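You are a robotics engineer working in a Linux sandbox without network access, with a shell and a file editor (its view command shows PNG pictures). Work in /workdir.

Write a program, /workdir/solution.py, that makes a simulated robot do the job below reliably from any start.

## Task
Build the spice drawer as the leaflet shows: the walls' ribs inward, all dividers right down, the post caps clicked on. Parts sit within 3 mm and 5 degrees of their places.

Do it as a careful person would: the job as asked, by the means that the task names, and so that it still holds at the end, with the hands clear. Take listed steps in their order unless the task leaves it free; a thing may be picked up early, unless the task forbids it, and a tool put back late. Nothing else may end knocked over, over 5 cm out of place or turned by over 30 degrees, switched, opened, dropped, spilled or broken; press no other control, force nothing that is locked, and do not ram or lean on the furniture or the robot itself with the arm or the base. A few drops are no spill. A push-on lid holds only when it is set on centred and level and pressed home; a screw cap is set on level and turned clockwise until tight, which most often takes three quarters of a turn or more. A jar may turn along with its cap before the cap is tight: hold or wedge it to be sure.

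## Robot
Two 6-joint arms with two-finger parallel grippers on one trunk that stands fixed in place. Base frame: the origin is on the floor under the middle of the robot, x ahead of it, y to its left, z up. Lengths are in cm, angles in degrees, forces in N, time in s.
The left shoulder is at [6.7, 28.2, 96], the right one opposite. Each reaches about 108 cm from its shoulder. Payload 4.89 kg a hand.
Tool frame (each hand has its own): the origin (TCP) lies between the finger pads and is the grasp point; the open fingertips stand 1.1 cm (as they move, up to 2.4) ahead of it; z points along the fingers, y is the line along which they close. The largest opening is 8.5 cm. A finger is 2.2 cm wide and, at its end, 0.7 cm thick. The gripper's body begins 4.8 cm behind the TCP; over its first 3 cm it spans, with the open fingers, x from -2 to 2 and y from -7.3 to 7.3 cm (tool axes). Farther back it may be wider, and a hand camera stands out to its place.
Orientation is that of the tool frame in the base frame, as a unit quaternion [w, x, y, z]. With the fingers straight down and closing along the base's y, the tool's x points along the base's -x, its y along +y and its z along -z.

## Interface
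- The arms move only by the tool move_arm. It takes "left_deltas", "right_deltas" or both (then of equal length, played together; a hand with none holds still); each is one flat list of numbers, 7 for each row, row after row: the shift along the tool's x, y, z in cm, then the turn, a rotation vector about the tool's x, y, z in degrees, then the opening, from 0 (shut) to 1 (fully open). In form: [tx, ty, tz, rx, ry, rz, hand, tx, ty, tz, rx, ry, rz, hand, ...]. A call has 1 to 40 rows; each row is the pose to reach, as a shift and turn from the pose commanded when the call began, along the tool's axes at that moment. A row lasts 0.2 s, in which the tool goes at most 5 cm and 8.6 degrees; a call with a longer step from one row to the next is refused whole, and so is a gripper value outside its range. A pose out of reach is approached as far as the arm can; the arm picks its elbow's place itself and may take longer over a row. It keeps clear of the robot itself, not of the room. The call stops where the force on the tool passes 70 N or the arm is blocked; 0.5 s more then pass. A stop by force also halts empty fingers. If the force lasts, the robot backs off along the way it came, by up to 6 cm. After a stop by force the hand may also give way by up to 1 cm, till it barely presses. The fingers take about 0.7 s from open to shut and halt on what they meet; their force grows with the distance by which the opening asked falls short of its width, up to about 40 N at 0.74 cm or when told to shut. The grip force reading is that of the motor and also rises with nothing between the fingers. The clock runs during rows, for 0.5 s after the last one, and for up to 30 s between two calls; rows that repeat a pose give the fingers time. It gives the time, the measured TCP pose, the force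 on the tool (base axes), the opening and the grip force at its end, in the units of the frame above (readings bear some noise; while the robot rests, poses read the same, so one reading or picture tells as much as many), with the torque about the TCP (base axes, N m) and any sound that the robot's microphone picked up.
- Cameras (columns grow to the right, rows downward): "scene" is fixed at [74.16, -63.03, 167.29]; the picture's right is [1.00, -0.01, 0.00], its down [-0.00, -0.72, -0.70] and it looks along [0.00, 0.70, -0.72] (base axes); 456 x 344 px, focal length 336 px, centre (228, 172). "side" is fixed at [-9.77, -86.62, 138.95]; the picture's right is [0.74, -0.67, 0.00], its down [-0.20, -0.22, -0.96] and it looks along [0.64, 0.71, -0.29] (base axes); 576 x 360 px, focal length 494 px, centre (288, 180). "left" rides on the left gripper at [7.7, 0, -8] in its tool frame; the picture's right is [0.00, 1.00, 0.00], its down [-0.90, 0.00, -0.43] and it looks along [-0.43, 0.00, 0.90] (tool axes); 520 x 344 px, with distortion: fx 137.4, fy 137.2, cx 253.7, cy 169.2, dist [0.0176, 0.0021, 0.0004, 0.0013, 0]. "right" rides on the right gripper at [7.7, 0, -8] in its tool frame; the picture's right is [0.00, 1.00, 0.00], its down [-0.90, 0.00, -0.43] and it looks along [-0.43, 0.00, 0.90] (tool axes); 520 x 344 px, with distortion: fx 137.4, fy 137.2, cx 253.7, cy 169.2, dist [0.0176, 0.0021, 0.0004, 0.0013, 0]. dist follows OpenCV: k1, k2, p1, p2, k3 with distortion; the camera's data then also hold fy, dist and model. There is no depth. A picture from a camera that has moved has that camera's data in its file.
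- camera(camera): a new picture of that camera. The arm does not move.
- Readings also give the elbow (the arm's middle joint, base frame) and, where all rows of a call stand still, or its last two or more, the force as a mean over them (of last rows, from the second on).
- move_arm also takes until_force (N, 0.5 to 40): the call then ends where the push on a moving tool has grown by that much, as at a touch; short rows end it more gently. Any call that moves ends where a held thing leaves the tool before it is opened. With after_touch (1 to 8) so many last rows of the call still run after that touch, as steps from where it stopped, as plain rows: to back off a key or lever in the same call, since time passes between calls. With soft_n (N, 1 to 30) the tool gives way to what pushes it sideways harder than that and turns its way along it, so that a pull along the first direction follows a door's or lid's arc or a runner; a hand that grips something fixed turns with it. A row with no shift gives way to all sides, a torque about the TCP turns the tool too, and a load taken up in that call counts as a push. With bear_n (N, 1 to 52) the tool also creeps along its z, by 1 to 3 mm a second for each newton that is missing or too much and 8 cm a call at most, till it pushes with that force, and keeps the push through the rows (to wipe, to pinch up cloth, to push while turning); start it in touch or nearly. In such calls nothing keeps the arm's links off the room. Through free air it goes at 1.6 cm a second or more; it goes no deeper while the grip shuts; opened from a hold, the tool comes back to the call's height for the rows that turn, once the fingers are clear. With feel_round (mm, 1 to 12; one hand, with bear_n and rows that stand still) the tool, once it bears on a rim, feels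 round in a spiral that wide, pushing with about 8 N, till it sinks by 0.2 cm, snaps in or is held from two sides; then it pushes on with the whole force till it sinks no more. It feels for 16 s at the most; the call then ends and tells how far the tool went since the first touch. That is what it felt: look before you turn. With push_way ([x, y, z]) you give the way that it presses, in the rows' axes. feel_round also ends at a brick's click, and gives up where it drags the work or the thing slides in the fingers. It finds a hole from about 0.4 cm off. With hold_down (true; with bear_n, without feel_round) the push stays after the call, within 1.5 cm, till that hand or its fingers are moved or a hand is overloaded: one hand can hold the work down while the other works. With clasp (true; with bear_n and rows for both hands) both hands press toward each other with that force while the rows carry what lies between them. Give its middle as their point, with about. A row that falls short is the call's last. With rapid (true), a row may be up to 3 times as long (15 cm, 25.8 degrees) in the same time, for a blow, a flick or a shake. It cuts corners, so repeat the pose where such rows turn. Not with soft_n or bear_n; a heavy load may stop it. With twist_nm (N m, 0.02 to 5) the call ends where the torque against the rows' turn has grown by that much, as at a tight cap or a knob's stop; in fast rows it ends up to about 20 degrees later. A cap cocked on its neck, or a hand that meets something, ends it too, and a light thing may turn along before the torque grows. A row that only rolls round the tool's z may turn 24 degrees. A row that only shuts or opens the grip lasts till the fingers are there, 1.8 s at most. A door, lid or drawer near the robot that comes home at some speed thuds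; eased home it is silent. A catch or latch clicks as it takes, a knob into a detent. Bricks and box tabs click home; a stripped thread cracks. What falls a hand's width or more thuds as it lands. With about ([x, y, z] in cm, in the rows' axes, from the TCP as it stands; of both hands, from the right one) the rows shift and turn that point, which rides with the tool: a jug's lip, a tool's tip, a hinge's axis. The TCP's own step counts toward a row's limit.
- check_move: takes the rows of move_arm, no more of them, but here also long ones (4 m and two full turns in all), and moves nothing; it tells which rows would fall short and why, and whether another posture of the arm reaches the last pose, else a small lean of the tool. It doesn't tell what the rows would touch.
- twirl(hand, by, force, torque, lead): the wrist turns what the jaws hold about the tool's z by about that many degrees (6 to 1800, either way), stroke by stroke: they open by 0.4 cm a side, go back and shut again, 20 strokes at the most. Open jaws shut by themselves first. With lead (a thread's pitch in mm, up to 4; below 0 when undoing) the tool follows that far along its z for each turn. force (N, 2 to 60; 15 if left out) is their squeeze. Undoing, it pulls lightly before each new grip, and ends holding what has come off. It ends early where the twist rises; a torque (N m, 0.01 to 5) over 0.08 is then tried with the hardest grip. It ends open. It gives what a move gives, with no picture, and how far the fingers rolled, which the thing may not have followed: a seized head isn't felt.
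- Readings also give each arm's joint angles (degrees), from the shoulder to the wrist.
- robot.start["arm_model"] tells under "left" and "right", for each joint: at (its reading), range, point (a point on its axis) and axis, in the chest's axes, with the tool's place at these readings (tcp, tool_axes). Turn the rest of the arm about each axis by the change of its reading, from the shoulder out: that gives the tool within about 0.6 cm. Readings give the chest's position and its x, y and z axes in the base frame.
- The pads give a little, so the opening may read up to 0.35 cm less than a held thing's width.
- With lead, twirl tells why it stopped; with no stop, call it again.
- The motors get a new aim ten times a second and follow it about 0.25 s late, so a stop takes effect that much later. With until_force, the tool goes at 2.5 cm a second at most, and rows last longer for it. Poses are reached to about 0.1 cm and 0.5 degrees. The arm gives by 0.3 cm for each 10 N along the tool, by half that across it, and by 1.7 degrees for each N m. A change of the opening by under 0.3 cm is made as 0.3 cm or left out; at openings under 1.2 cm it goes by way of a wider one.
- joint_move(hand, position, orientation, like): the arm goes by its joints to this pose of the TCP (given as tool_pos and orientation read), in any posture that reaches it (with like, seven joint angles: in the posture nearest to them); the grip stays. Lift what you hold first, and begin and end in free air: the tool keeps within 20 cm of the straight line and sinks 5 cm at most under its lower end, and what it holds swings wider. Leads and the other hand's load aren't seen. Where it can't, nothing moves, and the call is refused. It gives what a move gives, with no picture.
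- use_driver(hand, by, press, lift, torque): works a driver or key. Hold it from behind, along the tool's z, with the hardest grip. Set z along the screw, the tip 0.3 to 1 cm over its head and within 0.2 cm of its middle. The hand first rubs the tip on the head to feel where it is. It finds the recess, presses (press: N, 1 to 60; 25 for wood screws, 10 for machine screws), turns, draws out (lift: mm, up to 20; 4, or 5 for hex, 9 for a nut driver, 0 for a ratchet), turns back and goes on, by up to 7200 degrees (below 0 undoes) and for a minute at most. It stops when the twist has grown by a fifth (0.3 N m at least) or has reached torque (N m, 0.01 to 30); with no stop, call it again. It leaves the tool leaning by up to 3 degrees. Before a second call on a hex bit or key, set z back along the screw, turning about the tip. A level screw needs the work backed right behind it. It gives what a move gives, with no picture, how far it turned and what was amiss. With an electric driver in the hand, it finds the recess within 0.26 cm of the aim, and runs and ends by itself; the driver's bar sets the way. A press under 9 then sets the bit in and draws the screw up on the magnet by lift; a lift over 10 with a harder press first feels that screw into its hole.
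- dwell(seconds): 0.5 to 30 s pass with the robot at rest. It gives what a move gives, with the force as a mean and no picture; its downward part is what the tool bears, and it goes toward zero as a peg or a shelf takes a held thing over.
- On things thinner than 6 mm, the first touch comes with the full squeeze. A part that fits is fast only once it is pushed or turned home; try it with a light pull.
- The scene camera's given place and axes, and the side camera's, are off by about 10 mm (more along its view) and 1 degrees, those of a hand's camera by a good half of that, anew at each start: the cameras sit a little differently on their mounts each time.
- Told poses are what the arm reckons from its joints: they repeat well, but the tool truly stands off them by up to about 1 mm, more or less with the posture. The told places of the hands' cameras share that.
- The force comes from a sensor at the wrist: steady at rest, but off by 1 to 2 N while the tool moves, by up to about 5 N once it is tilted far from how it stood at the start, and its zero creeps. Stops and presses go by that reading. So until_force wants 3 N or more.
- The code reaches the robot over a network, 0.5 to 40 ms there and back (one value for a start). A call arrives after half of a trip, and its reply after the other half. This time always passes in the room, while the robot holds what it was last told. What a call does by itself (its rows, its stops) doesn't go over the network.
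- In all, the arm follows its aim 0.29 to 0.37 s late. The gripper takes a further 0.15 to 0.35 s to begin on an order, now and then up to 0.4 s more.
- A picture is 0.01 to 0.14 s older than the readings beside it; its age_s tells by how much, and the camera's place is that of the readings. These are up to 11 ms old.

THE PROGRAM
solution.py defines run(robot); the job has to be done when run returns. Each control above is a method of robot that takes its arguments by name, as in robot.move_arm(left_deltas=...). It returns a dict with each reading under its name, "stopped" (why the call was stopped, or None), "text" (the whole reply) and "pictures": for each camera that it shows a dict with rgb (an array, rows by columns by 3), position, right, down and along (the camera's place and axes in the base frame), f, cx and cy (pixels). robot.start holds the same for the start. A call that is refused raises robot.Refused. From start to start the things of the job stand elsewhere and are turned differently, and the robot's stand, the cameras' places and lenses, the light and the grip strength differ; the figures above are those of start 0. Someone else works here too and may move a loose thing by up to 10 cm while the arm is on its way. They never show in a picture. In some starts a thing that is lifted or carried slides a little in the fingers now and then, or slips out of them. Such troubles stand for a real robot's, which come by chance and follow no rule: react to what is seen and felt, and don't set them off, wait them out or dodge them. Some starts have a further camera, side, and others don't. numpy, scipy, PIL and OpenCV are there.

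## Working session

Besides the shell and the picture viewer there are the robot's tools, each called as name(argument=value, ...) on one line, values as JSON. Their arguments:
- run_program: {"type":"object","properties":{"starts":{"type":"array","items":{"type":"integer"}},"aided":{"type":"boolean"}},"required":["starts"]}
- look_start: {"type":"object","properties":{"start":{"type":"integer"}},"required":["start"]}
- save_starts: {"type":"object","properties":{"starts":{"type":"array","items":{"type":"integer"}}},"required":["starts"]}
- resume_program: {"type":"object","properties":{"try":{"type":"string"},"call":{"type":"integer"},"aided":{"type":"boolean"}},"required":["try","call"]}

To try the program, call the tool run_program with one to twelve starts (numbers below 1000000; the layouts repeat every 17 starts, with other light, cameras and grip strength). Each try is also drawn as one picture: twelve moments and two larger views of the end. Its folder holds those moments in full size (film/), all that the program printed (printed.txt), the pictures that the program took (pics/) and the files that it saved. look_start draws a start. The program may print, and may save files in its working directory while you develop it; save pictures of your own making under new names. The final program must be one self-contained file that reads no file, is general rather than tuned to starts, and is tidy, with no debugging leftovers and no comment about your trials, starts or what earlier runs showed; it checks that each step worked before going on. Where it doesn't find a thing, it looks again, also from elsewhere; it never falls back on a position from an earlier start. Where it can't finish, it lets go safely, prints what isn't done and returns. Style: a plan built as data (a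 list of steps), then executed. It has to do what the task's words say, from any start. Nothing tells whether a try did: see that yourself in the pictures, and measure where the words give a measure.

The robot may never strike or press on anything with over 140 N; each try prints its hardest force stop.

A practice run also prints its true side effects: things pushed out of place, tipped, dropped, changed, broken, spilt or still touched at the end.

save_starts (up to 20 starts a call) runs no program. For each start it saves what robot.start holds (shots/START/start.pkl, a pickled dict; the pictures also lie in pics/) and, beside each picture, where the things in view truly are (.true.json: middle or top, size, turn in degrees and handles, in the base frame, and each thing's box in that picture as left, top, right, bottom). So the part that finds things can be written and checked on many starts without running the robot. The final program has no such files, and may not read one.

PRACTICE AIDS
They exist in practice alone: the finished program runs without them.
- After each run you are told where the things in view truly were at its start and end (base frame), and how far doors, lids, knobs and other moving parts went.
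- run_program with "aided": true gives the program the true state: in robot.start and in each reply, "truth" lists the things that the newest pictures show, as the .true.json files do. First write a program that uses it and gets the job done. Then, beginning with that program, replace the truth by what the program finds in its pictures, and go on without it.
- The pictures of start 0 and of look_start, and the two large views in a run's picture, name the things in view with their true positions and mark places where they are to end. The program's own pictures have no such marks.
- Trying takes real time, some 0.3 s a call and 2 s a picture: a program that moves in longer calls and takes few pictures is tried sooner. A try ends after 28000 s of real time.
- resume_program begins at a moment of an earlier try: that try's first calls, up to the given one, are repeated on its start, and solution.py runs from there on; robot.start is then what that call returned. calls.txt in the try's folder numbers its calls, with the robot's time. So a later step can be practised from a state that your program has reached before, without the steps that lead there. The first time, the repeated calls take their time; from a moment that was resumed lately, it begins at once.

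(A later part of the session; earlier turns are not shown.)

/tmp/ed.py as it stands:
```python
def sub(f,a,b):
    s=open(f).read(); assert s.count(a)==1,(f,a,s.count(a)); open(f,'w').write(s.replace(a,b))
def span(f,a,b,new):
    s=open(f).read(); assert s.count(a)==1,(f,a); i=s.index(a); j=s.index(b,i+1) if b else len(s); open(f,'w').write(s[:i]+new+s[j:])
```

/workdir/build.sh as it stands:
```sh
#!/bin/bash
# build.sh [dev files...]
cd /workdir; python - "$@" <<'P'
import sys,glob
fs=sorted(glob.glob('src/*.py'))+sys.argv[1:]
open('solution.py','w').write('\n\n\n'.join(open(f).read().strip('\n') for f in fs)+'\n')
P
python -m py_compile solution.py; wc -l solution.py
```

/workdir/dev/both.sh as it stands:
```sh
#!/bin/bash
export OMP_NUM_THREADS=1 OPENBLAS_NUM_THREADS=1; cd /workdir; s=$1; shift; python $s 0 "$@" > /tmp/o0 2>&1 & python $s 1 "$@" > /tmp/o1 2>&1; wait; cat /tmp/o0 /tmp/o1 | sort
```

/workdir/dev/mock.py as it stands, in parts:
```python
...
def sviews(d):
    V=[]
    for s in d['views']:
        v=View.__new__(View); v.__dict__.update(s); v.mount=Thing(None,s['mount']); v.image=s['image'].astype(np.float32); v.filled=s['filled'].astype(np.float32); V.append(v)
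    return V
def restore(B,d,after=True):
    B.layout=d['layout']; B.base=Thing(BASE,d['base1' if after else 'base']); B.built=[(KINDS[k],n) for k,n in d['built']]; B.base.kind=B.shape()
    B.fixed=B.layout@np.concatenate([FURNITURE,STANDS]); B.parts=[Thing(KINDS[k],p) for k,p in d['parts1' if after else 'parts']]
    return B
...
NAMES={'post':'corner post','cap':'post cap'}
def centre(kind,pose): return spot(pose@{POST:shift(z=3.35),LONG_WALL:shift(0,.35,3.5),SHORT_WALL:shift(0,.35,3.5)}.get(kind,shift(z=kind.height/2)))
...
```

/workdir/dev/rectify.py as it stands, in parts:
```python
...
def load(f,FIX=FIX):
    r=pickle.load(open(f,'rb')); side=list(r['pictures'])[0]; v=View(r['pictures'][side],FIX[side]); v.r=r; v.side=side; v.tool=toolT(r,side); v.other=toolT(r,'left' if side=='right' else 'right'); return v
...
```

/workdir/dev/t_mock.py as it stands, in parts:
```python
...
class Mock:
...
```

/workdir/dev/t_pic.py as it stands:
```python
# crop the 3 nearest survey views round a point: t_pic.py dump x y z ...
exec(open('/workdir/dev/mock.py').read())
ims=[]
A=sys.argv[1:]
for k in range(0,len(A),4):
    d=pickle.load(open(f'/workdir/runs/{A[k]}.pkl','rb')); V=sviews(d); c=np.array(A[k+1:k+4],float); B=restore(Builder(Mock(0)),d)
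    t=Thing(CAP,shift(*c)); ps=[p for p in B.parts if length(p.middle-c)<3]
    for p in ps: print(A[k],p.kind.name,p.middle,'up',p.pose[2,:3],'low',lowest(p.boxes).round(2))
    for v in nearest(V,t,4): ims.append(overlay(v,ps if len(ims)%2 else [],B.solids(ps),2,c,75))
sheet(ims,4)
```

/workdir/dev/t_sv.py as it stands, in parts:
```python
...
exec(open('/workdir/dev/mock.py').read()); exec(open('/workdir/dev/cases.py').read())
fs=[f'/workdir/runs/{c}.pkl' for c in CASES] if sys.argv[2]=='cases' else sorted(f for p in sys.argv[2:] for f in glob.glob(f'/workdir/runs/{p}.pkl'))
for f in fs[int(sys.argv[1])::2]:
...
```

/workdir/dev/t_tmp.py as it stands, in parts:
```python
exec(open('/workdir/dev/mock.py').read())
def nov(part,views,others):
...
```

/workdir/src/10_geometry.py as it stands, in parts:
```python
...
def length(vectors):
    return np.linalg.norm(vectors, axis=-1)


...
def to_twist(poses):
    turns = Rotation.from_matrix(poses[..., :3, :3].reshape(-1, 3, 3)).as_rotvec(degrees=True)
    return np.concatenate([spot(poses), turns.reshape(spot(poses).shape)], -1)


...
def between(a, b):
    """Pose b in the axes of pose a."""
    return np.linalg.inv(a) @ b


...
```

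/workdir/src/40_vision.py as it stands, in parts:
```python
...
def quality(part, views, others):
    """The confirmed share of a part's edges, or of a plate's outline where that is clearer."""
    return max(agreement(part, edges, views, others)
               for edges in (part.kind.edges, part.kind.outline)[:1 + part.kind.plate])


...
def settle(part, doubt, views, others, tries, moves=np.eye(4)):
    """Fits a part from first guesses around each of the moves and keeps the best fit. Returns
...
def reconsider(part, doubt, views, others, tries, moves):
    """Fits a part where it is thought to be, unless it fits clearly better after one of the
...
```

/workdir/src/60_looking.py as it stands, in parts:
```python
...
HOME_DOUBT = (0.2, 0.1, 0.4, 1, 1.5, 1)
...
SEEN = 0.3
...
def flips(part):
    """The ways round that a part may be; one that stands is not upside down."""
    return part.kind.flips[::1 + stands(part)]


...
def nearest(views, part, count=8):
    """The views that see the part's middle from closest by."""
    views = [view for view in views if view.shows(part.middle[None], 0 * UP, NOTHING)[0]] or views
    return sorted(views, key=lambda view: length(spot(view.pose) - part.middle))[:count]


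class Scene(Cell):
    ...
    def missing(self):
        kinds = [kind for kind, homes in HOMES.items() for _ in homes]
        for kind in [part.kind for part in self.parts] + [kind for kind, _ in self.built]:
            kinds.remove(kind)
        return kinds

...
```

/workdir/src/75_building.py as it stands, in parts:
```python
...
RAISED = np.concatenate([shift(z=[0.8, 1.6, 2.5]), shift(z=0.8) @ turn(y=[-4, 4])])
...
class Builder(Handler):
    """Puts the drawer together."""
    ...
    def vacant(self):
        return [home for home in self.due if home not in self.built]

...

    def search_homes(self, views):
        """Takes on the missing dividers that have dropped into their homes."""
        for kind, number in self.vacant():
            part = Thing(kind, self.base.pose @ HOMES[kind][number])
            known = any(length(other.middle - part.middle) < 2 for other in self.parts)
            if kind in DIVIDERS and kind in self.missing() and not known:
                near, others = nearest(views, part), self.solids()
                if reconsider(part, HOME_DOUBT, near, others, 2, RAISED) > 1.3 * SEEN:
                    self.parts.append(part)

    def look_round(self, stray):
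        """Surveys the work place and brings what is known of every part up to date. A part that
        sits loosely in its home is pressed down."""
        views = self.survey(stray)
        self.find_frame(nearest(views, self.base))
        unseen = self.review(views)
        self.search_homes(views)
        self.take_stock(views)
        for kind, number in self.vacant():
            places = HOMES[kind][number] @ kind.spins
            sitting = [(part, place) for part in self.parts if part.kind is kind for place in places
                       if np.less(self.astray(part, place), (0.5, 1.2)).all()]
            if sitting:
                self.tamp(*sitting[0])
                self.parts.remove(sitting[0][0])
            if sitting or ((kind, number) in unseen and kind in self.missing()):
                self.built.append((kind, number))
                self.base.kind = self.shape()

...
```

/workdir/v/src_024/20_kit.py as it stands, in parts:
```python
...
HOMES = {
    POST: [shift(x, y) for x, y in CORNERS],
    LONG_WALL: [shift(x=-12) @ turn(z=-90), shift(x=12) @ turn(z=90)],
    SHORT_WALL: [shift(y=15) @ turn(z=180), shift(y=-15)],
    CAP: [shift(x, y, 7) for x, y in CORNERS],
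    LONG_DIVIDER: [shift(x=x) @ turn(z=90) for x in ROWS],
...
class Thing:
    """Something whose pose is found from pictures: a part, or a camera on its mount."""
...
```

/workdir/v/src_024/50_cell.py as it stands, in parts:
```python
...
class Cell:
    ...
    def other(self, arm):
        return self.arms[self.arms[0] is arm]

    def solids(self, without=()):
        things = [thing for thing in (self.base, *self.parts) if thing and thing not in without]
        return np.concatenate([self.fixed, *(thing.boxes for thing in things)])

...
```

```bash
cd /workdir; sed -n '/c46\] stage_caps/,/c103\] stage_caps/p' runs/026_start137/log.txt | cut -c1-210 | grep -v "free_hands\|review\|take_stock"; sed -n '/c166\]/,/c282\]/p' runs/026_start137/log.txt | grep "stock \[\|built\|take \|insert\|tamp" | cut -c1-200; grep "c329\].*built\|c402\].*built" runs/026_start137/log.txt; python - <<'E'
import pickle
for s in '0214','0329','0402':
  d=pickle.load(open(f'/workdir/runs/026_start137/s{s}.pkl','rb')); print(d['base1'][:3,3].round(1),[(t['centre'],t['tilt']) for t in d['truth'] if 'corner' in t['name']])
E
```

```text
[  65.7 c46] stage_caps
[  65.7 c46]  scheme cap@[101.39  -1.75  91.  ] [-5.  5.  0.]
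[  65.7 c46]   -> right set 0 x-0.7 z1.0 t42 rest None
[  65.7 c46]  inspect right cap@[101.39  -1.75  91.  ]
[ 104.4 c50]   locate [ 0.08  0.05  0.    0.01  0.01 -0.01] q 0.46 [20.55 38.  ]
[ 104.4 c50]   inspected [19.2  5.4 -1.6 -0.   0.   0. ] up [-0.  0.  1.]
[ 104.4 c50]  scheme cap@[101.47  -1.69  91.  ] [-5.  5.  0.]
[ 104.4 c50]   -> right set 0 x-0.7 z1.0 t42 rest None
[ 104.4 c50]  take right cap@[101.47  -1.69  91.  ] G 15 [v,v]
[ 113.7 c53]   locate [-0.02 -0.02  0.   -0.01  0.01  0.  ] q 0.52 [25.87 39.  ]
[ 119.4 c56]   gap 0.0 29.7 F [1.9, 1.7, -1.4]
[ 124.3 c58]   !! Lost the right hand missed its grip
[ 124.3 c58] recover
[ 198.2 c103]   stock [] [('cap', [18.3, -1.9, -1.6, 0.0, 0.0, 0.0]), ('post', [-8.1, -24.0, -0.3, -80.0, 55.0, 83.3]), ('post', [-14.4, -34.8, -0.2, 67.9, 71.5, -71.6]), ('post', [-17.4, 20.8, -0.3, 30.1, 68.5
[ 198.2 c103] stage_caps
[ 418.8 c214]   stock ['post'] [('cap', [-5.0, 5.0, 0.0, 0.0, 0.0, 90.0]), ('post', [-8.1, -24.0, -0.2, -80.2, 55.0, 82.7]), ('post', [-14.3, -34.9, -0.3, 69.0, 70.4, -69.9]), ('post', [-12.5, 38.4, -
[ 458.3 c218]  take left post@[ 74.24 -31.26  92.43] G 22 [v,v]
[ 474.4 c225]  insert left [12. 15.  0.]
[ 517.0 c246]  take left post@[69.82 31.34 92.2 ] G 25 [v,v]
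[ 530.2 c253]  insert left [-12.  15.   0.]
[ 569.3 c274]  take right post@[ 67.86 -41.96  92.56] G 127 [v,v]
[ 586.0 c281]  insert right [-12. -15.   0.]
[ 664.6 c329]   built post 0 [ 0.68  0.08 -0.1 ]
[ 664.6 c329]   built post 2 [ 0.64  0.04 -0.17]
[ 827.9 c402]   built post 0 [ 0.68  0.05 -0.11]
[ 827.9 c402]   built post 2 [ 0.63  0.06 -0.14]
[ 827.9 c402]   built post 3 [ 0.52  0.13 -0.15]
[82.3 -7.1 92.6] [([94.3, -22.0, 95.9], 0), ([73.1, -27.9, 92.7], 85), ([69.8, 31.4, 95.5], 0), ([68.0, -45.3, 92.4], 90)]
[82.3 -7.1 92.6] [([94.3, -22.0, 95.9], 0), ([94.4, 8.0, 95.9], 0), ([70.3, 8.0, 95.9], 0), ([71.5, -43.0, 92.4], 90)]
[82.3 -7.1 92.6] [([94.3, -22.0, 95.9], 0), ([94.4, 8.0, 95.9], 0), ([70.3, 8.0, 95.9], 0), ([70.3, -22.0, 95.9], 0)]
```

```bash
cd /workdir; export OMP_NUM_THREADS=1 OPENBLAS_NUM_THREADS=1; cat > /tmp/e1.py <<'E'
exec(open('/tmp/ed.py').read())
span('src/75_building.py','    def search_homes(','    def look_round(','''    def search_homes(self, views):
        """Takes on the missing parts that have dropped into their homes."""
        for kind, number in self.vacant():
            part = Thing(kind, self.base.pose @ HOMES[kind][number])
            known = any(length(other.middle - part.middle) < 2 for other in self.parts)
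            if kind in self.missing() and not known:
                near, others = nearest(views, part), self.solids()
                if reconsider(part, HOME_DOUBT, near, others, 2, RAISED) > 1.3 * SEEN:
                    settle(part, HOME_DOUBT, near, others, 2, flips(part))
                    self.parts.append(part)

''')
E
python /tmp/e1.py; cat > dev/t_home.py <<'E'
exec(open('/workdir/dev/mock.py').read())
fs=sorted(f for p in sys.argv[2:] for f in glob.glob(f'/workdir/runs/{p}.pkl'))
for f in fs[int(sys.argv[1])::2]:
    d=pickle.load(open(f,'rb'))
    if not d['parts'] and not d['built'] or not d['truth']: continue
    V=sviews(d); B=restore(Builder(Mock(0)),d,False); B.base.pose=d['base1']; n=len(B.parts)
    kinds=list(HOMES); last=max([kinds.index(k) for k,_ in B.built],default=0)
    B.due=[(k,i) for k in kinds[:last+2] for i in range(len(HOMES[k]))]
    B.search_homes(V)
    for p in B.parts[n:]:
        T=[np.array(x['centre']) for x in d['truth'] if x['name']==NAMES.get(p.kind.name,p.kind.name)]
        print(f[14:-4],p.kind.name,to_twist(between(B.base.pose,p.pose)).round(1),'err',length(np.array(T)-centre(p.kind,p.pose)).min().round(1),round(quality(p,nearest(V,p),B.solids([p])),2),flush=True)
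E
time dev/both.sh dev/t_home.py '02[346]_*/s*' '01[457]_*/s*'
```

```text
024_start131/s0159 post [-12.   15.   -0.1   0.2   0.2   0.1] err 0.1 0.69
024_start133/s0150 post [12.  15.  -0.1 -0.1 -0.4 -0.3] err 0.1 0.62
024_start135/s0214 post [-12.   15.   -0.1   0.1  -0.1   0.2] err 0.1 0.69
024_start136/s0861 cross divider [ 0.  -8.5  0.1  1.7 -0.2 -0.2] err 0.1 0.69
024_start136/s0952 cross divider [ 0.1 -8.6  0.1  0.8 -0.1 -0.1] err 0.1 0.7
024_start136/s1181 cross divider [ 0.1 -8.7  0.2 -0.7 -0.1 -0.2] err 0.2 0.51
024_start136/s1258 cross divider [ 0.1 -8.6  0.1  1.   0.  -0.1] err 0.1 0.7
024_start136/s1303 cross divider [ 0.1 -8.6  0.1  0.6 -0.  -0.2] err 0.1 0.69
024_start136/s1345 cross divider [ 0.1 -8.6  0.   0.7  0.1 -0.1] err 0.1 0.73
026_start137/s0214 post [ 12.  -14.9   0.1   0.1   0.5   1.2] err 0.1 0.46
026_start137/s0329 post [ 12.  -15.   -0.2  -0.1  -0.4   1.8] err 0.1 0.48
026_start137/s0402 post [ 12.  -14.9  -0.2   0.1  -0.5   1.6] err 0.1 0.49
026_start137/s0444 post [ 12.  -15.   -0.2  -0.6  -0.1   1.1] err 0.1 0.45
026_start137/s0486 post [ 12.  -15.   -0.1  -0.5  -0.3   1.4] err 0.1 0.45
026_start142/s0500 cap [ 11.9 -15.1   8.4   2.  178.3   1.3] err 56.9 0.53
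real	1m11.606s
user	2m11.341s
sys	0m2.733s
```

```bash
cd /workdir; export OMP_NUM_THREADS=1 OPENBLAS_NUM_THREADS=1; python - <<'E'
import pickle,numpy as np
d=pickle.load(open('/workdir/runs/026_start142/s0500.pkl','rb')); print(d['base1'][:3,3].round(1),d['built'],[(k,p[:3,3].round(1).tolist()) for k,p in d['parts'] if k=='cap'],[(k,p[:3,3].round(1).tolist()) for k,p in d['parts1'] if k=='cap'])
E
grep "STOP\|!!\|install" runs/026_start142/log.txt | cut -c1-120 | head -20; python dev/t_pic.py 026_start142/s0500 83.5 -22 100.3
```

```text
[73.7 -6.9 92.5] [('post', 0), ('post', 3), ('post', 2), ('post', 1), ('long wall', 0), ('long wall', 1), ('short wall', 1), ('short wall', 0)] [('cap', [68.5, -1.9, 92.6]), ('cap', [62.7, -43.6, 91.0]), ('cap', [64.4, 30.1, 91.0])] [('cap', [68.7, -2.0, 92.6]), ('cap', [62.7, -43.6, 91.0]), ('cap', [64.4, 30.1, 91.0]), ('cap', [85.6, -22.0, 99.7])]
[ 177.3 c89] install post [0,1,2,3]
[ 206.2 c102]    STOP DROP: the held thing left the tool [[65.4, -21.95, 101.43]]
[ 206.2 c102]    !! Lost a post slipped out of the right hand
[ 279.8 c149] install post [0,1,2,3]
[ 526.3 c261] install long wall [0]
[ 602.0 c306] install long wall [1]
[ 721.2 c362] install short wall [0,1]
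[ 877.2 c440] install cap [0,1,2,3]
[ 909.1 c453]    STOP DROP: the held thing left the tool [[85.65, -22.0, 104.69]]
[ 909.1 c453]    !! Lost a cap slipped out of the right hand
[1022.5 c506] install cap [0,1,2,3]
[1205.8 c590] install long divider [0,1,2]
[1408.5 c689] install cross divider [0,1,2,3]
[1564.0 c765]   STOP DROP: the held thing left the tool [[81.37, -35.63, 99.18]]
[1564.0 c765]   !! Lost a cross divider slipped out of the right hand
[1645.1 c814] install cross divider [0,1,2,3]
026_start142/s0500 cap [ 85.61 -21.99 100.34] up [0.06 0.02 1.  ] low 99.66
```

View /workdir/v/a.png

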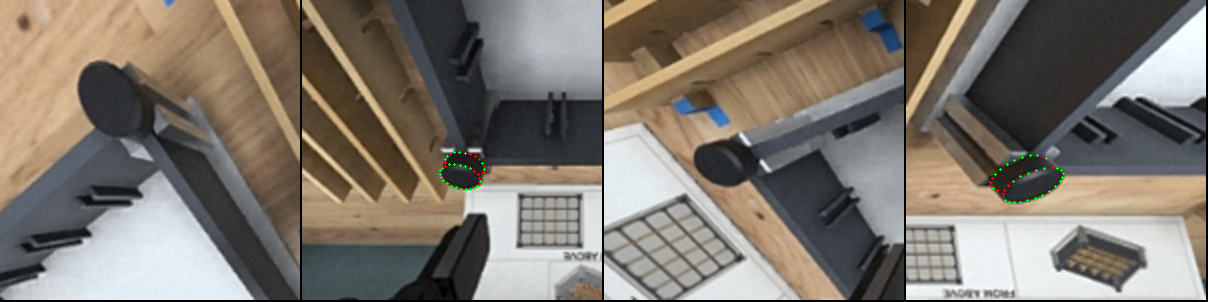

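```bash
cd /workdir; sed -i 's/settle(part, HOME_DOUBT, near, others, 2, flips(part))/settle(part, HOME_DOUBT, near, others, 2, kind.flips[::2])/' src/75_building.py; cp -r src v/src_027; ./build.sh dev/x_log.py dev/x_drop.py; grep -h "shoved" runs/026_*/log.txt | cut -c1-100 | sed 's/.*shoved//' | awk '{printf "%s ", $1} END {print ""}'
```

```text
2191 solution.py
0.52 0.27 0.23 0.22 0.57 0.2 0.17 0.14 0.42 0.12 0.08 0.55 0.29 0.29 0.24 0.52 0.09 0.49 0.23 0.19 0.06 0.41 0.14 0.15 0.14 0.58 0.38 0.29 0.27 0.58 0.16 0.02 0.47 0.12 0.08 0.43 0.1 0.1 0.63 0.21 0.2 0.13 
```

run_program(starts=[143,144,145,146,147,148], aided=true)

```text
start 143: the program ran to its end; ended at 2352 s after 1131 calls; force stops 0; side effects: none; picture: runs/027_start143/film.png
truly, at the start (base frame, cm): corner post middle [65.6, 24.5, 92.4], turned -157.0 degrees; corner post middle [73.7, -16.4, 95.5], turned 25.0 degrees; corner post middle [68.8, 39.0, 95.9], turned -90.0 degrees; corner post middle [72.8, -26.9, 95.5], turned 123.0 degrees; long wall middle [89.3, 40.6, 95.1], turned 0.0 degrees; short wall middle [89.3, -28.3, 95.1], turned 180.0 degrees; long wall middle [89.3, 44.2, 95.1], turned 0.0 degrees; short wall middle [89.3, -31.9, 95.1], turned 180.0 degrees; long divider middle [89.3, 29.5, 94.1], turned 0.0 degrees; long divider middle [89.3, 33.1, 94.1], turned 0.0 degrees; long divider middle [89.3, 36.7, 94.1], turned 0.0 degrees; cross divider middle [89.3, -13.5, 94.1], turned 0.0 degrees; cross divider middle [89.3, -17.1, 94.1], turned 0.0 degrees; cross divider middle [89.3, -20.7, 94.1], turned 0.0 degrees; cross divider middle [89.3, -24.3, 94.1], turned 0.0 degrees; post cap middle [74.3, 48.7, 91.6], turned 48.0 degrees
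truly, at the end (base frame, cm): corner post middle [94.1, -7.1, 95.9], turned -90.0 degrees; corner post middle [94.1, 22.9, 95.9], turned 90.0 degrees; corner post middle [70.1, 23.0, 95.9], turned -88.0 degrees; corner post middle [70.0, -7.0, 95.9], turned 88.0 degrees; long wall middle [70.5, 8.0, 96.1], turned -90.0 degrees; short wall middle [82.2, 22.6, 96.1], turned 180.0 degrees; long wall middle [93.8, 8.0, 96.1], turned 90.0 degrees; short wall middle [82.2, -6.7, 96.1], turned 0.0 degrees; long divider middle [76.3, 8.0, 95.1], turned 90.0 degrees; long divider middle [82.1, 8.0, 95.1], turned -90.0 degrees; long divider middle [87.9, 8.0, 95.1], turned -90.0 degrees; cross divider middle [82.2, 16.7, 95.1], turned 0.0 degrees; cross divider middle [82.2, 5.1, 95.1], turned 0.0 degrees; cross divider middle [82.2, 10.9, 95.1], turned 0.0 degrees; cross divider middle [82.2, -0.7, 95.1], turned 0.0 degrees; post cap middle [70.1, 23.0, 100.3], turned -26.0 degrees
c1131 END real 2756 pics 363

start 144: the program ran to its end; ended at 1818 s after 852 calls; force stops 0; side effects: none; picture: runs/027_start144/film.png
truly, at the start (base frame, cm): corner post middle [73.7, 28.8, 95.4], turned -122.0 degrees; corner post middle [73.1, -22.2, 95.5], turned -112.0 degrees; corner post middle [68.8, 34.0, 95.9], turned -90.0 degrees; corner post middle [68.8, -28.0, 95.9], turned -90.0 degrees; long wall middle [89.3, 35.6, 95.1], turned 0.0 degrees; short wall middle [89.3, -33.3, 95.1], turned 180.0 degrees; long wall middle [89.3, 39.2, 95.1], turned 0.0 degrees; short wall middle [89.3, -36.9, 95.1], turned 180.0 degrees; long divider middle [89.3, 24.5, 94.1], turned 0.0 degrees; long divider middle [89.4, 28.1, 94.1], turned 0.0 degrees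; long divider middle [89.3, 31.7, 94.1], turned 0.0 degrees; cross divider middle [89.3, -18.5, 94.1], turned 0.0 degrees; cross divider middle [89.3, -22.1, 94.1], turned 0.0 degrees; cross divider middle [89.3, -25.7, 94.1], turned 0.0 degrees; cross divider middle [89.3, -29.3, 94.1], turned 0.0 degrees; post cap middle [76.1, 44.6, 91.6], turned -168.0 degrees
truly, at the end (base frame, cm): corner post middle [66.6, 18.0, 95.9], turned -179.0 degrees; corner post middle [90.6, -12.0, 95.9], turned -90.0 degrees; corner post middle [90.6, 18.0, 95.9], turned 0.0 degrees; corner post middle [66.5, -12.1, 95.9], turned -90.0 degrees; long wall middle [67.0, 2.9, 96.1], turned -90.0 degrees; short wall middle [78.7, 17.6, 96.1], turned -180.0 degrees; long wall middle [90.2, 3.0, 96.1], turned 90.0 degrees; short wall middle [78.7, -11.7, 96.1], turned 0.0 degrees; long divider middle [90.1, 22.8, 94.5], turned 7.0 degrees; long divider middle [78.7, 2.9, 95.1], turned -90.0 degrees; long divider middle [87.0, 21.8, 92.7], turned 0.0 degrees; cross divider middle [89.3, -18.5, 94.1], turned 0.0 degrees; cross divider middle [89.3, -22.1, 94.1], turned 0.0 degrees; cross divider middle [89.3, -25.7, 94.1], turned 0.0 degrees; cross divider middle [89.3, -29.3, 94.1], turned 0.0 degrees; post cap middle [90.6, 18.0, 100.3], turned -108.0 degrees
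Stopped, as a long divider is missing. Not done: slide in the long dividers; slide in the cross dividers; look the drawer over; push the drawer back to where the base lay
c852 END real 2247 pics 291

start 145: the program ran to its end; ended at 2102 s after 998 calls; force stops 0; side effects: none; picture: runs/027_start145/film.png
truly, at the start (base frame, cm): corner post middle [70.7, 26.1, 92.4], turned 2.0 degrees; corner post middle [69.7, -23.8, 95.5], turned -176.0 degrees; corner post middle [63.8, 34.0, 95.9], turned -90.0 degrees; corner post middle [63.8, -28.0, 95.9], turned -90.0 degrees; long wall middle [84.3, 35.6, 95.1], turned 0.0 degrees; short wall middle [84.3, -33.3, 95.1], turned 180.0 degrees; long wall middle [84.3, 39.2, 95.1], turned 0.0 degrees; short wall middle [84.3, -36.9, 95.1], turned 180.0 degrees; long divider middle [84.5, 24.5, 94.1], turned 1.0 degrees; long divider middle [84.4, 28.0, 94.1], turned 0.0 degrees; long divider middle [84.3, 31.7, 94.1], turned 0.0 degrees; cross divider middle [84.3, -18.5, 94.1], turned 0.0 degrees; cross divider middle [84.3, -22.1, 94.1], turned 0.0 degrees; cross divider middle [84.3, -25.7, 94.1], turned 0.0 degrees; cross divider middle [84.3, -29.3, 94.1], turned 0.0 degrees; post cap middle [58.9, 38.0, 91.6], turned -108.0 degrees
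truly, at the end (base frame, cm): corner post middle [89.1, -12.0, 95.9], turned -180.0 degrees; corner post middle [65.1, -12.0, 95.9], turned 178.0 degrees; corner post middle [89.0, 18.1, 95.9], turned -180.0 degrees; corner post middle [65.0, 18.0, 95.9], turned -178.0 degrees; long wall middle [65.5, 3.0, 96.1], turned -90.0 degrees; short wall middle [77.1, 17.7, 96.1], turned -180.0 degrees; long wall middle [88.7, 3.1, 96.1], turned 90.0 degrees; short wall middle [77.2, -11.7, 96.1], turned 0.0 degrees; long divider middle [82.9, 3.1, 95.1], turned -90.0 degrees; long divider middle [71.3, 3.0, 95.1], turned 90.0 degrees; long divider middle [77.1, 3.0, 95.1], turned 90.0 degrees; cross divider middle [77.2, 6.0, 95.1], turned 0.0 degrees; cross divider middle [77.2, -5.7, 95.1], turned 0.0 degrees; cross divider middle [77.2, 0.1, 95.1], turned 0.0 degrees; cross divider middle [77.2, 11.8, 95.1], turned 0.0 degrees; post cap middle [65.0, 18.0, 100.3], turned 57.0 degrees
c998 END real 2439 pics 312

start 146: the program ran to its end; ended at 733 s after 362 calls; force stops 0; side effects: none; picture: runs/027_start146/film.png
truly, at the start (base frame, cm): corner post middle [64.7, 28.2, 95.5], turned -158.0 degrees; corner post middle [60.0, -15.5, 95.5], turned -85.0 degrees; corner post middle [63.8, 39.0, 95.9], turned -90.0 degrees; corner post middle [63.8, -23.0, 95.9], turned -90.0 degrees; long wall middle [84.3, 40.6, 95.1], turned 0.0 degrees; short wall middle [84.3, -28.3, 95.1], turned 180.0 degrees; long wall middle [84.3, 44.2, 95.1], turned 0.0 degrees; short wall middle [84.3, -31.9, 95.1], turned 180.0 degrees; long divider middle [84.3, 29.5, 94.1], turned 0.0 degrees; long divider middle [84.3, 33.1, 94.1], turned 0.0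 degrees; long divider middle [84.3, 36.7, 94.1], turned 0.0 degrees; cross divider middle [84.3, -13.5, 94.1], turned 0.0 degrees; cross divider middle [84.3, -17.1, 94.1], turned 0.0 degrees; cross divider middle [84.3, -20.7, 94.1], turned 0.0 degrees; cross divider middle [84.3, -24.3, 94.1], turned 0.0 degrees; post cap middle [70.9, 50.6, 91.6], turned 40.0 degrees
truly, at the end (base frame, cm): corner post middle [65.3, 23.0, 95.9], turned -90.0 degrees; corner post middle [65.3, -7.0, 95.9], turned -90.0 degrees; corner post middle [89.3, 23.0, 95.9], turned 180.0 degrees; corner post middle [18.3, -10.0, 6.0], turned -93.0 degrees; long wall middle [84.3, 40.6, 95.1], turned 0.0 degrees; short wall middle [84.3, -28.3, 95.1], turned 180.0 degrees; long wall middle [84.3, 44.2, 95.1], turned 0.0 degrees; short wall middle [84.3, -31.9, 95.1], turned 180.0 degrees; long divider middle [84.3, 29.5, 94.1], turned 0.0 degrees; long divider middle [84.3, 33.1, 94.1], turned 0.0 degrees; long divider middle [84.3, 36.7, 94.1], turned 0.0 degrees; cross divider middle [84.3, -13.5, 94.1], turned 0.0 degrees; cross divider middle [84.3, -17.1, 94.1], turned 0.0 degrees; cross divider middle [84.3, -20.7, 94.1], turned 0.0 degrees; cross divider middle [84.3, -24.3, 94.1], turned 0.0 degrees; post cap middle [70.9, 50.6, 91.6], turned 40.0 degrees
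Stopped, as a post is missing. Not done: set in the four posts; slide in the near long wall; draw the frame within reach; slide in the far long wall; slide in the short walls; push the frame part of the way back; click on the four caps; slide in the long dividers; slide in the cross dividers; look the drawer over; push the drawer back to where the base lay
c362 END real 1179 pics 144

start 147: the program ran to its end; ended at 947 s after 430 calls; force stops 0; side effects: spice post on the floor; picture: runs/027_start147/film.png
truly, at the start (base frame, cm): corner post middle [65.4, 17.9, 95.5], turned 91.0 degrees; corner post middle [65.9, -23.1, 95.5], turned -40.0 degrees; corner post middle [68.8, 29.0, 95.9], turned -90.0 degrees; corner post middle [72.6, -31.7, 95.5], turned 54.0 degrees; long wall middle [89.3, 30.6, 95.1], turned 0.0 degrees; short wall middle [89.3, -38.3, 95.1], turned 180.0 degrees; long wall middle [89.3, 34.2, 95.1], turned 0.0 degrees; short wall middle [89.3, -41.9, 95.1], turned 180.0 degrees; long divider middle [89.3, 19.5, 94.1], turned 0.0 degrees; long divider middle [89.3, 23.1, 94.1], turned 0.0 degrees; long divider middle [89.4, 26.6, 94.1], turned 0.0 degrees; cross divider middle [89.3, -23.5, 94.1], turned 0.0 degrees; cross divider middle [89.3, -27.1, 94.1], turned 0.0 degrees; cross divider middle [89.3, -30.7, 94.1], turned 0.0 degrees; cross divider middle [89.3, -34.3, 94.1], turned 0.0 degrees; post cap middle [66.1, 36.8, 91.6], turned 175.0 degrees
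truly, at the end (base frame, cm): corner post middle [70.3, 12.9, 95.9], turned 89.0 degrees; corner post middle [-38.4, -67.1, 1.4], turned -77.0 degrees; corner post middle [94.3, 13.0, 95.9], turned -89.0 degrees; corner post middle [70.3, -17.0, 95.9], turned 1.0 degrees; long wall middle [89.3, 30.6, 95.1], turned 0.0 degrees; short wall middle [89.3, -38.3, 95.1], turned 180.0 degrees; long wall middle [89.3, 34.2, 95.1], turned 0.0 degrees; short wall middle [89.3, -41.9, 95.1], turned 180.0 degrees; long divider middle [89.3, 19.5, 94.1], turned 0.0 degrees; long divider middle [89.3, 23.1, 94.1], turned 0.0 degrees; long divider middle [89.4, 26.6, 94.1], turned 0.0 degrees; cross divider middle [89.3, -23.5, 94.1], turned 0.0 degrees; cross divider middle [89.3, -27.1, 94.1], turned 0.0 degrees; cross divider middle [89.3, -30.7, 94.1], turned 0.0 degrees; cross divider middle [89.3, -34.3, 94.1], turned 0.0 degrees; post cap middle [66.1, 36.8, 91.6], turned 175.0 degrees
Stopped, as a post is not where it was. Not done: set in the four posts; slide in the near long wall; draw the frame within reach; slide in the far long wall; slide in the short walls; push the frame part of the way back; click on the four caps; slide in the long dividers; slide in the cross dividers; look the drawer over; push the drawer back to where the base lay
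c430 END real 1294 pics 170

start 148: the program ran to its end; ended at 1358 s after 591 calls; force stops 0; side effects: none; picture: runs/027_start148/film.png
truly, at the start (base frame, cm): corner post middle [66.7, 33.4, 95.5], turned -40.0 degrees; corner post middle [75.2, -13.3, 92.4], turned 79.0 degrees; corner post middle [68.8, 44.0, 95.9], turned -90.0 degrees; corner post middle [69.0, -27.4, 92.4], turned 30.0 degrees; long wall middle [89.3, 45.7, 95.1], turned 0.0 degrees; short wall middle [89.3, -23.3, 95.1], turned -180.0 degrees; long wall middle [89.3, 49.3, 95.1], turned 0.0 degrees; short wall middle [89.3, -26.9, 95.1], turned -180.0 degrees; long divider middle [89.3, 34.5, 94.1], turned 0.0 degrees; long divider middle [89.3, 38.1, 94.1], turned 0.0 degrees; long divider middle [89.3, 41.7, 94.1], turned 0.0 degrees; cross divider middle [89.3, -8.5, 94.1], turned 0.0 degrees; cross divider middle [89.4, -12.1, 94.1], turned 0.0 degrees; cross divider middle [89.4, -15.9, 94.1], turned 0.0 degrees; cross divider middle [89.3, -19.3, 94.1], turned 0.0 degrees; post cap middle [75.8, 54.3, 91.6], turned -42.0 degrees
truly, at the end (base frame, cm): corner post middle [70.3, -2.0, 96.2], turned 90.0 degrees; corner post middle [100.8, 9.3, 92.4], turned 175.0 degrees; corner post middle [70.3, 28.0, 95.9], turned -91.0 degrees; corner post middle [94.3, 28.0, 95.9], turned 179.0 degrees; long wall middle [89.3, 45.7, 95.1], turned 0.0 degrees; short wall middle [89.3, -23.3, 95.1], turned -180.0 degrees; long wall middle [89.3, 49.3, 95.1], turned 0.0 degrees; short wall middle [89.3, -26.9, 95.1], turned -180.0 degrees; long divider middle [89.3, 34.5, 94.1], turned 0.0 degrees; long divider middle [89.4, 38.0, 94.1], turned 0.0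 degrees; long divider middle [89.3, 41.7, 94.1], turned 0.0 degrees; cross divider middle [89.3, -8.5, 94.1], turned 0.0 degrees; cross divider middle [89.4, -11.9, 94.1], turned 0.0 degrees; cross divider middle [89.4, -15.7, 94.1], turned 0.0 degrees; cross divider middle [89.3, -19.3, 94.1], turned 0.0 degrees; post cap middle [75.8, 54.3, 91.6], turned -42.0 degrees
Stopped, as no hand can take a post from where it lies. Not done: set in the four posts; slide in the near long wall; draw the frame within reach; slide in the far long wall; slide in the short walls; push the frame part of the way back; click on the four caps; slide in the long dividers; slide in the cross dividers; look the drawer over; push the drawer back to where the base lay
c591 END real 1493 pics 230
```

```bash
cd /workdir; for s in 143 144 145 146 147 148; do echo "== $s"; grep "!!\|STOP\|drag \|hand_over\|put_aside\|SOUND.*thud" runs/027_start$s/log.txt | sed -E 's/^\[ *[0-9.]+ (c[0-9]+)\]/\1/; s/ +/ /g; s/the commanded pose is now the measured one//; s/the held thing left the tool//; s/slipped out of the//' | uniq | cut -c1-100 | head -24; done
```

```text
== 143
c237 STOP DROP:  [[85.02, 31.36, 109.57]]
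c237 !! Lost a long wall  left hand
c294 hand_over left [-12. 0. 0.]
c414 STOP DROP:  [[80.63, -14.64, 109.04]]
c414 !! Lost a short wall  right hand
c471 hand_over right [ 0. 15. 0.]
c569 SOUND ['heard: thud']
c569 STOP DROP:  [[81.97, 18.56, 106.47]]
c569 !! Lost a cap  left hand
c807 STOP DROP:  [[88.25, 36.66, 98.77]]
c807 !! Lost a long divider  left hand
c906 STOP DROP:  [[75.68, -0.88, 104.53]]
c906 !! Lost a cross divider  right hand
== 144
c343 STOP DROP:  [[69.0, 17.04, 107.97]]
c343 !! Lost a short wall  right hand
c401 hand_over left [ 0. 15. 0.]
c563 STOP DROP:  [[83.92, 21.0, 107.15]]
c563 !! Lost a long divider  left hand
c652 !! Lost the left hand missed its grip
c711 STOP DROP:  [[85.92, 24.17, 104.55]]
c711 !! Lost a long divider  left hand
c757 !! Lost a long divider is missing
c811 !! Lost the left hand missed its grip
c852 !! Lost a long divider is missing
== 145
c102 STOP DROP:  [[63.15, -23.06, 102.17]]
c102 !! Lost a post  right hand
c434 STOP DROP:  [[76.66, -32.94, 109.08]]
c434 !! Lost a short wall  right hand
c491 hand_over right [ 0. 15. 0.]
c721 STOP DROP:  [[80.56, 22.11, 109.1]]
c721 !! Lost a long divider  left hand
== 146
c100 STOP DROP:  [[65.39, -9.63, 102.35]]
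c100 !! Lost a post  right hand
c101 SOUND ['heard: thud, thud']
c233 !! Lost a post is missing
c278 !! Lost a post is missing
c320 !! Lost a post is missing
c362 !! Lost a post is missing
== 147
c159 STOP DROP:  [[68.23, -23.11, 102.56]]
c159 !! Lost a post  right hand
c160 SOUND ['heard: thud, thud, thud, thud']
c218 !! Lost the left hand missed its grip
c291 !! Lost a post is missing
c340 !! Lost a post is not where it was
c384 !! Lost a post is missing
c428 !! Lost a post is not where it was
== 148
c130 SOUND ['heard: thud']
c130 STOP DROP:  [[71.33, 33.29, 113.06]]
c130 !! Lost a post  left hand
c177 !! Lost a post is not where it was
c258 STOP stopped in row 10 (left hand): ;  [[75.31, -13.39, 101.42]]
c258 !! Lost a post  left hand
c335 STOP stopped in row 27 (left hand): ;  [[92.74, 1.5, 102.11]]
c335 !! Lost a post  left hand
c382 drag post@[ 73.67 -21.06 92.42]
c449 drag post@[100.65 5.83 92.57]
c449 !! Lost no hand can take a post from where it lies
c497 drag post@[100.51 5.89 92.5 ]
c497 !! Lost no hand can take a post from where it lies
c543 drag post@[100.59 5.81 92.4 ]
c543 !! Lost no hand can take a post from where it lies
c589 drag post@[100.53 5.88 92.42]
c589 !! Lost no hand can take a post from where it lies
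```

```bash
cd /workdir; ./build.sh; awk 'length>100' solution.py; grep -n "_DROP\|_log\|pickle\|open(" solution.py | head
```

```text
2030 solution.py
```

run_program(starts=[149,150])

```text
start 149: the program ran to its end; ended at 1548 s after 678 calls; force stops 0; side effects: none; picture: runs/028_start149/film.png
truly, at the start (base frame, cm): corner post middle [71.3, 36.3, 92.4], turned -91.0 degrees; corner post middle [63.8, -11.5, 95.9], turned -90.0 degrees; corner post middle [63.8, 44.0, 95.9], turned -90.0 degrees; corner post middle [64.5, -22.0, 95.5], turned 73.0 degrees; long wall middle [84.3, 45.6, 95.1], turned 0.0 degrees; short wall middle [84.3, -23.3, 95.1], turned 180.0 degrees; long wall middle [84.3, 49.2, 95.1], turned 0.0 degrees; short wall middle [84.3, -26.9, 95.1], turned 180.0 degrees; long divider middle [84.3, 34.5, 94.1], turned 0.0 degrees; long divider middle [84.5, 38.0, 94.1], turned 0.0 degrees; long divider middle [84.3, 41.7, 94.1], turned 0.0 degrees; cross divider middle [84.3, -8.5, 94.1], turned 0.0 degrees; cross divider middle [84.3, -12.1, 94.1], turned 0.0 degrees; cross divider middle [84.3, -15.7, 94.1], turned 0.0 degrees; cross divider middle [84.3, -19.3, 94.1], turned 0.0 degrees; post cap middle [68.5, -32.7, 91.6], turned -41.0 degrees
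truly, at the end (base frame, cm): corner post middle [65.3, -2.0, 95.9], turned -180.0 degrees; corner post middle [63.7, -11.6, 95.9], turned -90.0 degrees; corner post middle [65.3, 28.0, 95.9], turned -90.0 degrees; corner post middle [64.5, -22.0, 95.5], turned 73.0 degrees; long wall middle [84.3, 45.6, 95.1], turned 0.0 degrees; short wall middle [84.3, -23.3, 95.1], turned 180.0 degrees; long wall middle [84.3, 49.2, 95.1], turned 0.0 degrees; short wall middle [84.3, -26.9, 95.1], turned 180.0 degrees; long divider middle [84.3, 34.5, 94.1], turned 0.0 degrees; long divider middle [84.5, 38.0, 94.1], turned 0.0 degrees; long divider middle [84.3, 41.7, 94.1], turned 0.0 degrees; cross divider middle [84.3, -8.5, 94.1], turned 0.0 degrees; cross divider middle [84.3, -12.1, 94.1], turned 0.0 degrees; cross divider middle [84.3, -15.7, 94.1], turned 0.0 degrees; cross divider middle [84.3, -19.3, 94.1], turned 0.0 degrees; post cap middle [77.1, 54.6, 91.6], turned 111.0 degrees
Stopped, as a post is not where it was. Not done: set in the four posts; slide in the near long wall; draw the frame within reach; slide in the far long wall; slide in the short walls; push the frame part of the way back; click on the four caps; slide in the long dividers; slide in the cross dividers; look the drawer over; push the drawer back to where the base lay

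start 150: the program ran to its end; ended at 2105 s after 1032 calls; force stops 0; side effects: none; picture: runs/028_start150/film.png
truly, at the start (base frame, cm): corner post middle [67.9, 22.1, 92.4], turned -13.0 degrees; corner post middle [68.8, -20.1, 95.5], turned 41.0 degrees; corner post middle [63.8, 34.0, 95.9], turned -90.0 degrees; corner post middle [62.6, -39.2, 92.4], turned 120.0 degrees; long wall middle [84.3, 35.6, 95.1], turned 0.0 degrees; short wall middle [84.3, -33.3, 95.1], turned 180.0 degrees; long wall middle [84.3, 39.2, 95.1], turned 0.0 degrees; short wall middle [84.3, -36.9, 95.1], turned 180.0 degrees; long divider middle [84.3, 24.5, 94.1], turned -1.0 degrees; long divider middle [83.8, 28.1, 94.1], turned 0.0 degrees; long divider middle [84.3, 31.7, 94.1], turned 0.0 degrees; cross divider middle [84.3, -18.5, 94.1], turned 0.0 degrees; cross divider middle [84.3, -22.1, 94.1], turned 0.0 degrees; cross divider middle [84.3, -25.7, 94.1], turned 0.0 degrees; cross divider middle [84.3, -29.3, 94.1], turned 0.0 degrees; post cap middle [66.5, 44.3, 91.6], turned 116.0 degrees
truly, at the end (base frame, cm): corner post middle [65.2, 18.0, 95.9], turned 2.0 degrees; corner post middle [89.2, -12.0, 95.9], turned -90.0 degrees; corner post middle [89.2, 18.1, 95.9], turned 0.0 degrees; corner post middle [65.2, -11.9, 95.9], turned -1.0 degrees; long wall middle [88.9, 3.1, 96.1], turned 90.0 degrees; short wall middle [77.3, 17.7, 96.1], turned -180.0 degrees; long wall middle [65.6, 3.0, 96.1], turned -90.0 degrees; short wall middle [77.3, -11.6, 96.1], turned 0.0 degrees; long divider middle [83.0, 3.1, 95.1], turned -90.0 degrees; long divider middle [77.2, 3.1, 95.1], turned 90.0 degrees; long divider middle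 [71.4, 3.1, 95.1], turned 90.0 degrees; cross divider middle [77.3, 6.0, 95.1], turned 0.0 degrees; cross divider middle [77.3, -5.6, 95.1], turned 0.0 degrees; cross divider middle [77.3, 0.2, 95.1], turned 0.0 degrees; cross divider middle [77.3, 11.8, 95.1], turned 0.0 degrees; post cap middle [65.2, 18.0, 100.3], turned 148.0 degrees
```

View /workdir/runs/028_start149/film.png

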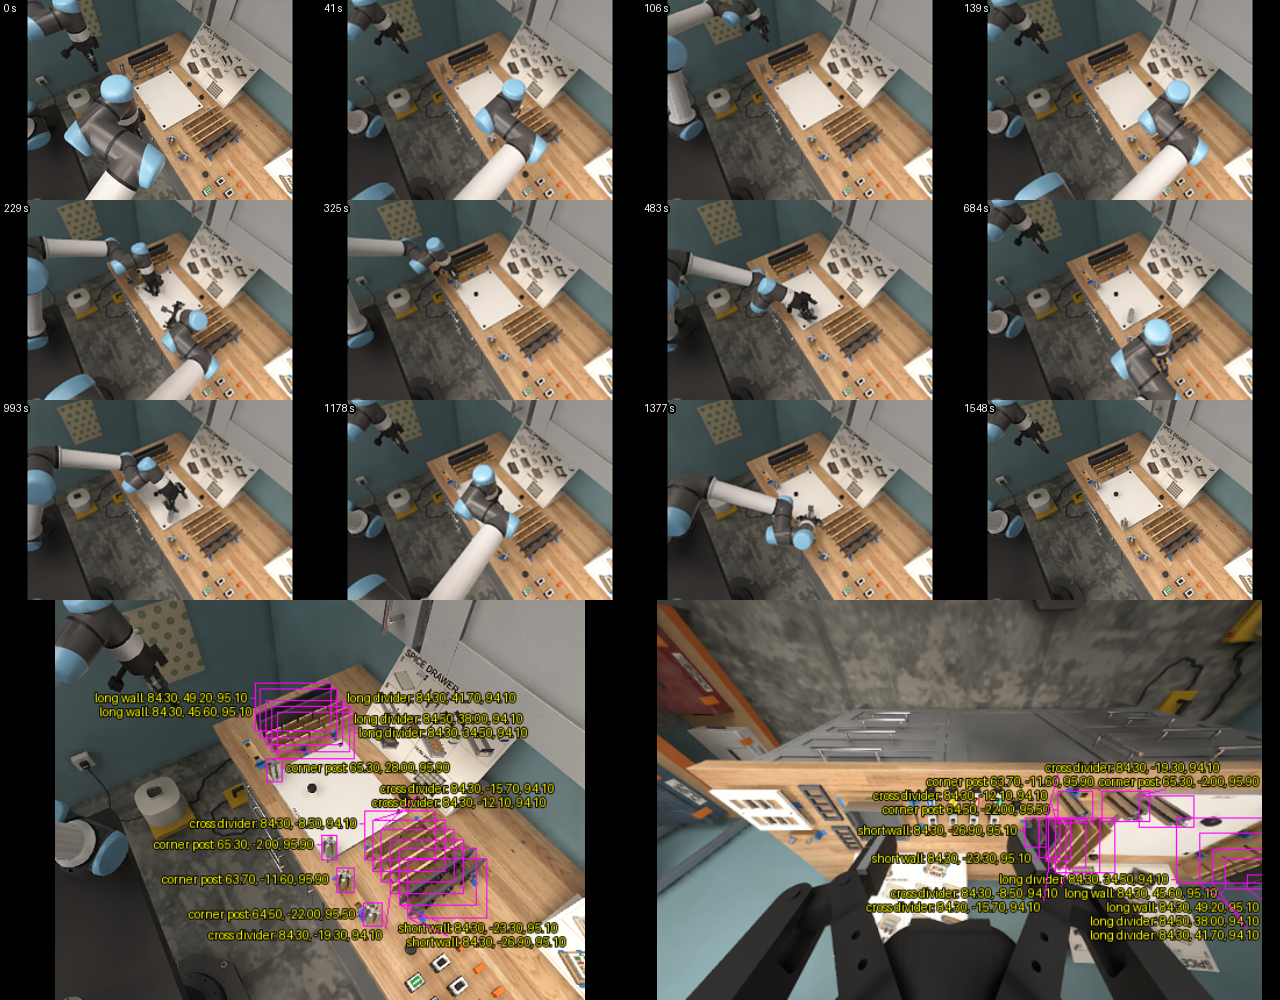

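```bash
cd /workdir; ls runs/028_start149/pics | wc -l; ls runs/028_start149/pics | head -5; ./build.sh dev/x_log.py
```

```text
560
000_left.json
000_left.png
000_right.json
000_right.png
000_scene.json
2154 solution.py
```

run_program(starts=[149,150], aided=true)

```text
start 149: the program ran to its end; ended at 1306 s after 592 calls; force stops 0; side effects: none; picture: runs/029_start149/film.png
truly, at the start (base frame, cm): corner post middle [71.3, 36.3, 92.4], turned -91.0 degrees; corner post middle [63.8, -11.5, 95.9], turned -90.0 degrees; corner post middle [63.8, 44.0, 95.9], turned -90.0 degrees; corner post middle [64.5, -22.0, 95.5], turned 73.0 degrees; long wall middle [84.3, 45.6, 95.1], turned 0.0 degrees; short wall middle [84.3, -23.3, 95.1], turned 180.0 degrees; long wall middle [84.3, 49.2, 95.1], turned 0.0 degrees; short wall middle [84.3, -26.9, 95.1], turned 180.0 degrees; long divider middle [84.3, 34.5, 94.1], turned 0.0 degrees; long divider middle [84.5, 38.0, 94.1], turned 0.0 degrees; long divider middle [84.3, 41.7, 94.1], turned 0.0 degrees; cross divider middle [84.3, -8.5, 94.1], turned 0.0 degrees; cross divider middle [84.3, -12.1, 94.1], turned 0.0 degrees; cross divider middle [84.3, -15.7, 94.1], turned 0.0 degrees; cross divider middle [84.3, -19.3, 94.1], turned 0.0 degrees; post cap middle [68.5, -32.7, 91.6], turned -41.0 degrees
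truly, at the end (base frame, cm): corner post middle [89.3, 27.9, 96.2], turned -1.0 degrees; corner post middle [63.8, -11.5, 95.9], turned -90.0 degrees; corner post middle [65.3, 28.0, 95.9], turned -89.0 degrees; corner post middle [64.5, -22.0, 95.5], turned 73.0 degrees; long wall middle [84.3, 45.6, 95.1], turned 0.0 degrees; short wall middle [84.3, -23.3, 95.1], turned 180.0 degrees; long wall middle [84.3, 49.2, 95.1], turned 0.0 degrees; short wall middle [84.3, -26.9, 95.1], turned 180.0 degrees; long divider middle [84.3, 34.5, 94.1], turned 0.0 degrees; long divider middle [84.5, 38.0, 94.1], turned 0.0 degrees; long divider middle [84.3, 41.7, 94.1], turned 0.0 degrees; cross divider middle [84.3, -8.5, 94.1], turned 0.0 degrees; cross divider middle [84.3, -12.1, 94.1], turned 0.0 degrees; cross divider middle [84.3, -15.7, 94.1], turned 0.0 degrees; cross divider middle [84.3, -19.3, 94.1], turned 0.0 degrees; post cap middle [68.5, -32.7, 91.6], turned -41.0 degrees
Stopped, as a post is missing. Not done: set in the four posts; slide in the near long wall; draw the frame within reach; slide in the far long wall; slide in the short walls; push the frame part of the way back; click on the four caps; slide in the long dividers; slide in the cross dividers; look the drawer over; push the drawer back to where the base lay
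c592 END real 2070 pics 262

start 150: the program ran to its end; ended at 1986 s after 971 calls; force stops 0; side effects: none; picture: runs/029_start150/film.png
truly, at the start (base frame, cm): corner post middle [67.9, 22.1, 92.4], turned -13.0 degrees; corner post middle [68.8, -20.1, 95.5], turned 41.0 degrees; corner post middle [63.8, 34.0, 95.9], turned -90.0 degrees; corner post middle [62.6, -39.2, 92.4], turned 120.0 degrees; long wall middle [84.3, 35.6, 95.1], turned 0.0 degrees; short wall middle [84.3, -33.3, 95.1], turned 180.0 degrees; long wall middle [84.3, 39.2, 95.1], turned 0.0 degrees; short wall middle [84.3, -36.9, 95.1], turned 180.0 degrees; long divider middle [84.3, 24.5, 94.1], turned -1.0 degrees; long divider middle [83.8, 28.1, 94.1], turned 0.0 degrees; long divider middle [84.3, 31.7, 94.1], turned 0.0 degrees; cross divider middle [84.3, -18.5, 94.1], turned 0.0 degrees; cross divider middle [84.3, -22.1, 94.1], turned 0.0 degrees; cross divider middle [84.3, -25.7, 94.1], turned 0.0 degrees; cross divider middle [84.3, -29.3, 94.1], turned 0.0 degrees; post cap middle [66.5, 44.3, 91.6], turned 116.0 degrees
truly, at the end (base frame, cm): corner post middle [65.3, 18.1, 95.9], turned 0.0 degrees; corner post middle [89.3, -12.0, 95.9], turned 90.0 degrees; corner post middle [89.3, 18.1, 95.9], turned -90.0 degrees; corner post middle [65.2, -11.9, 95.9], turned -2.0 degrees; long wall middle [89.0, 3.1, 96.1], turned 90.0 degrees; short wall middle [77.4, 17.7, 96.1], turned 180.0 degrees; long wall middle [65.7, 3.1, 96.1], turned -90.0 degrees; short wall middle [77.3, -11.6, 96.1], turned 0.0 degrees; long divider middle [83.1, 3.1, 95.1], turned -90.0 degrees; long divider middle [77.3, 3.1, 95.1], turned 90.0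 degrees; long divider middle [71.5, 3.1, 95.1], turned 90.0 degrees; cross divider middle [77.4, 0.2, 95.1], turned 0.0 degrees; cross divider middle [77.4, 6.0, 95.1], turned 0.0 degrees; cross divider middle [77.4, 11.8, 95.1], turned 0.0 degrees; cross divider middle [77.4, -5.6, 95.1], turned 0.0 degrees; post cap middle [65.3, 18.1, 100.3], turned -157.0 degrees
c971 END real 2717 pics 295
```

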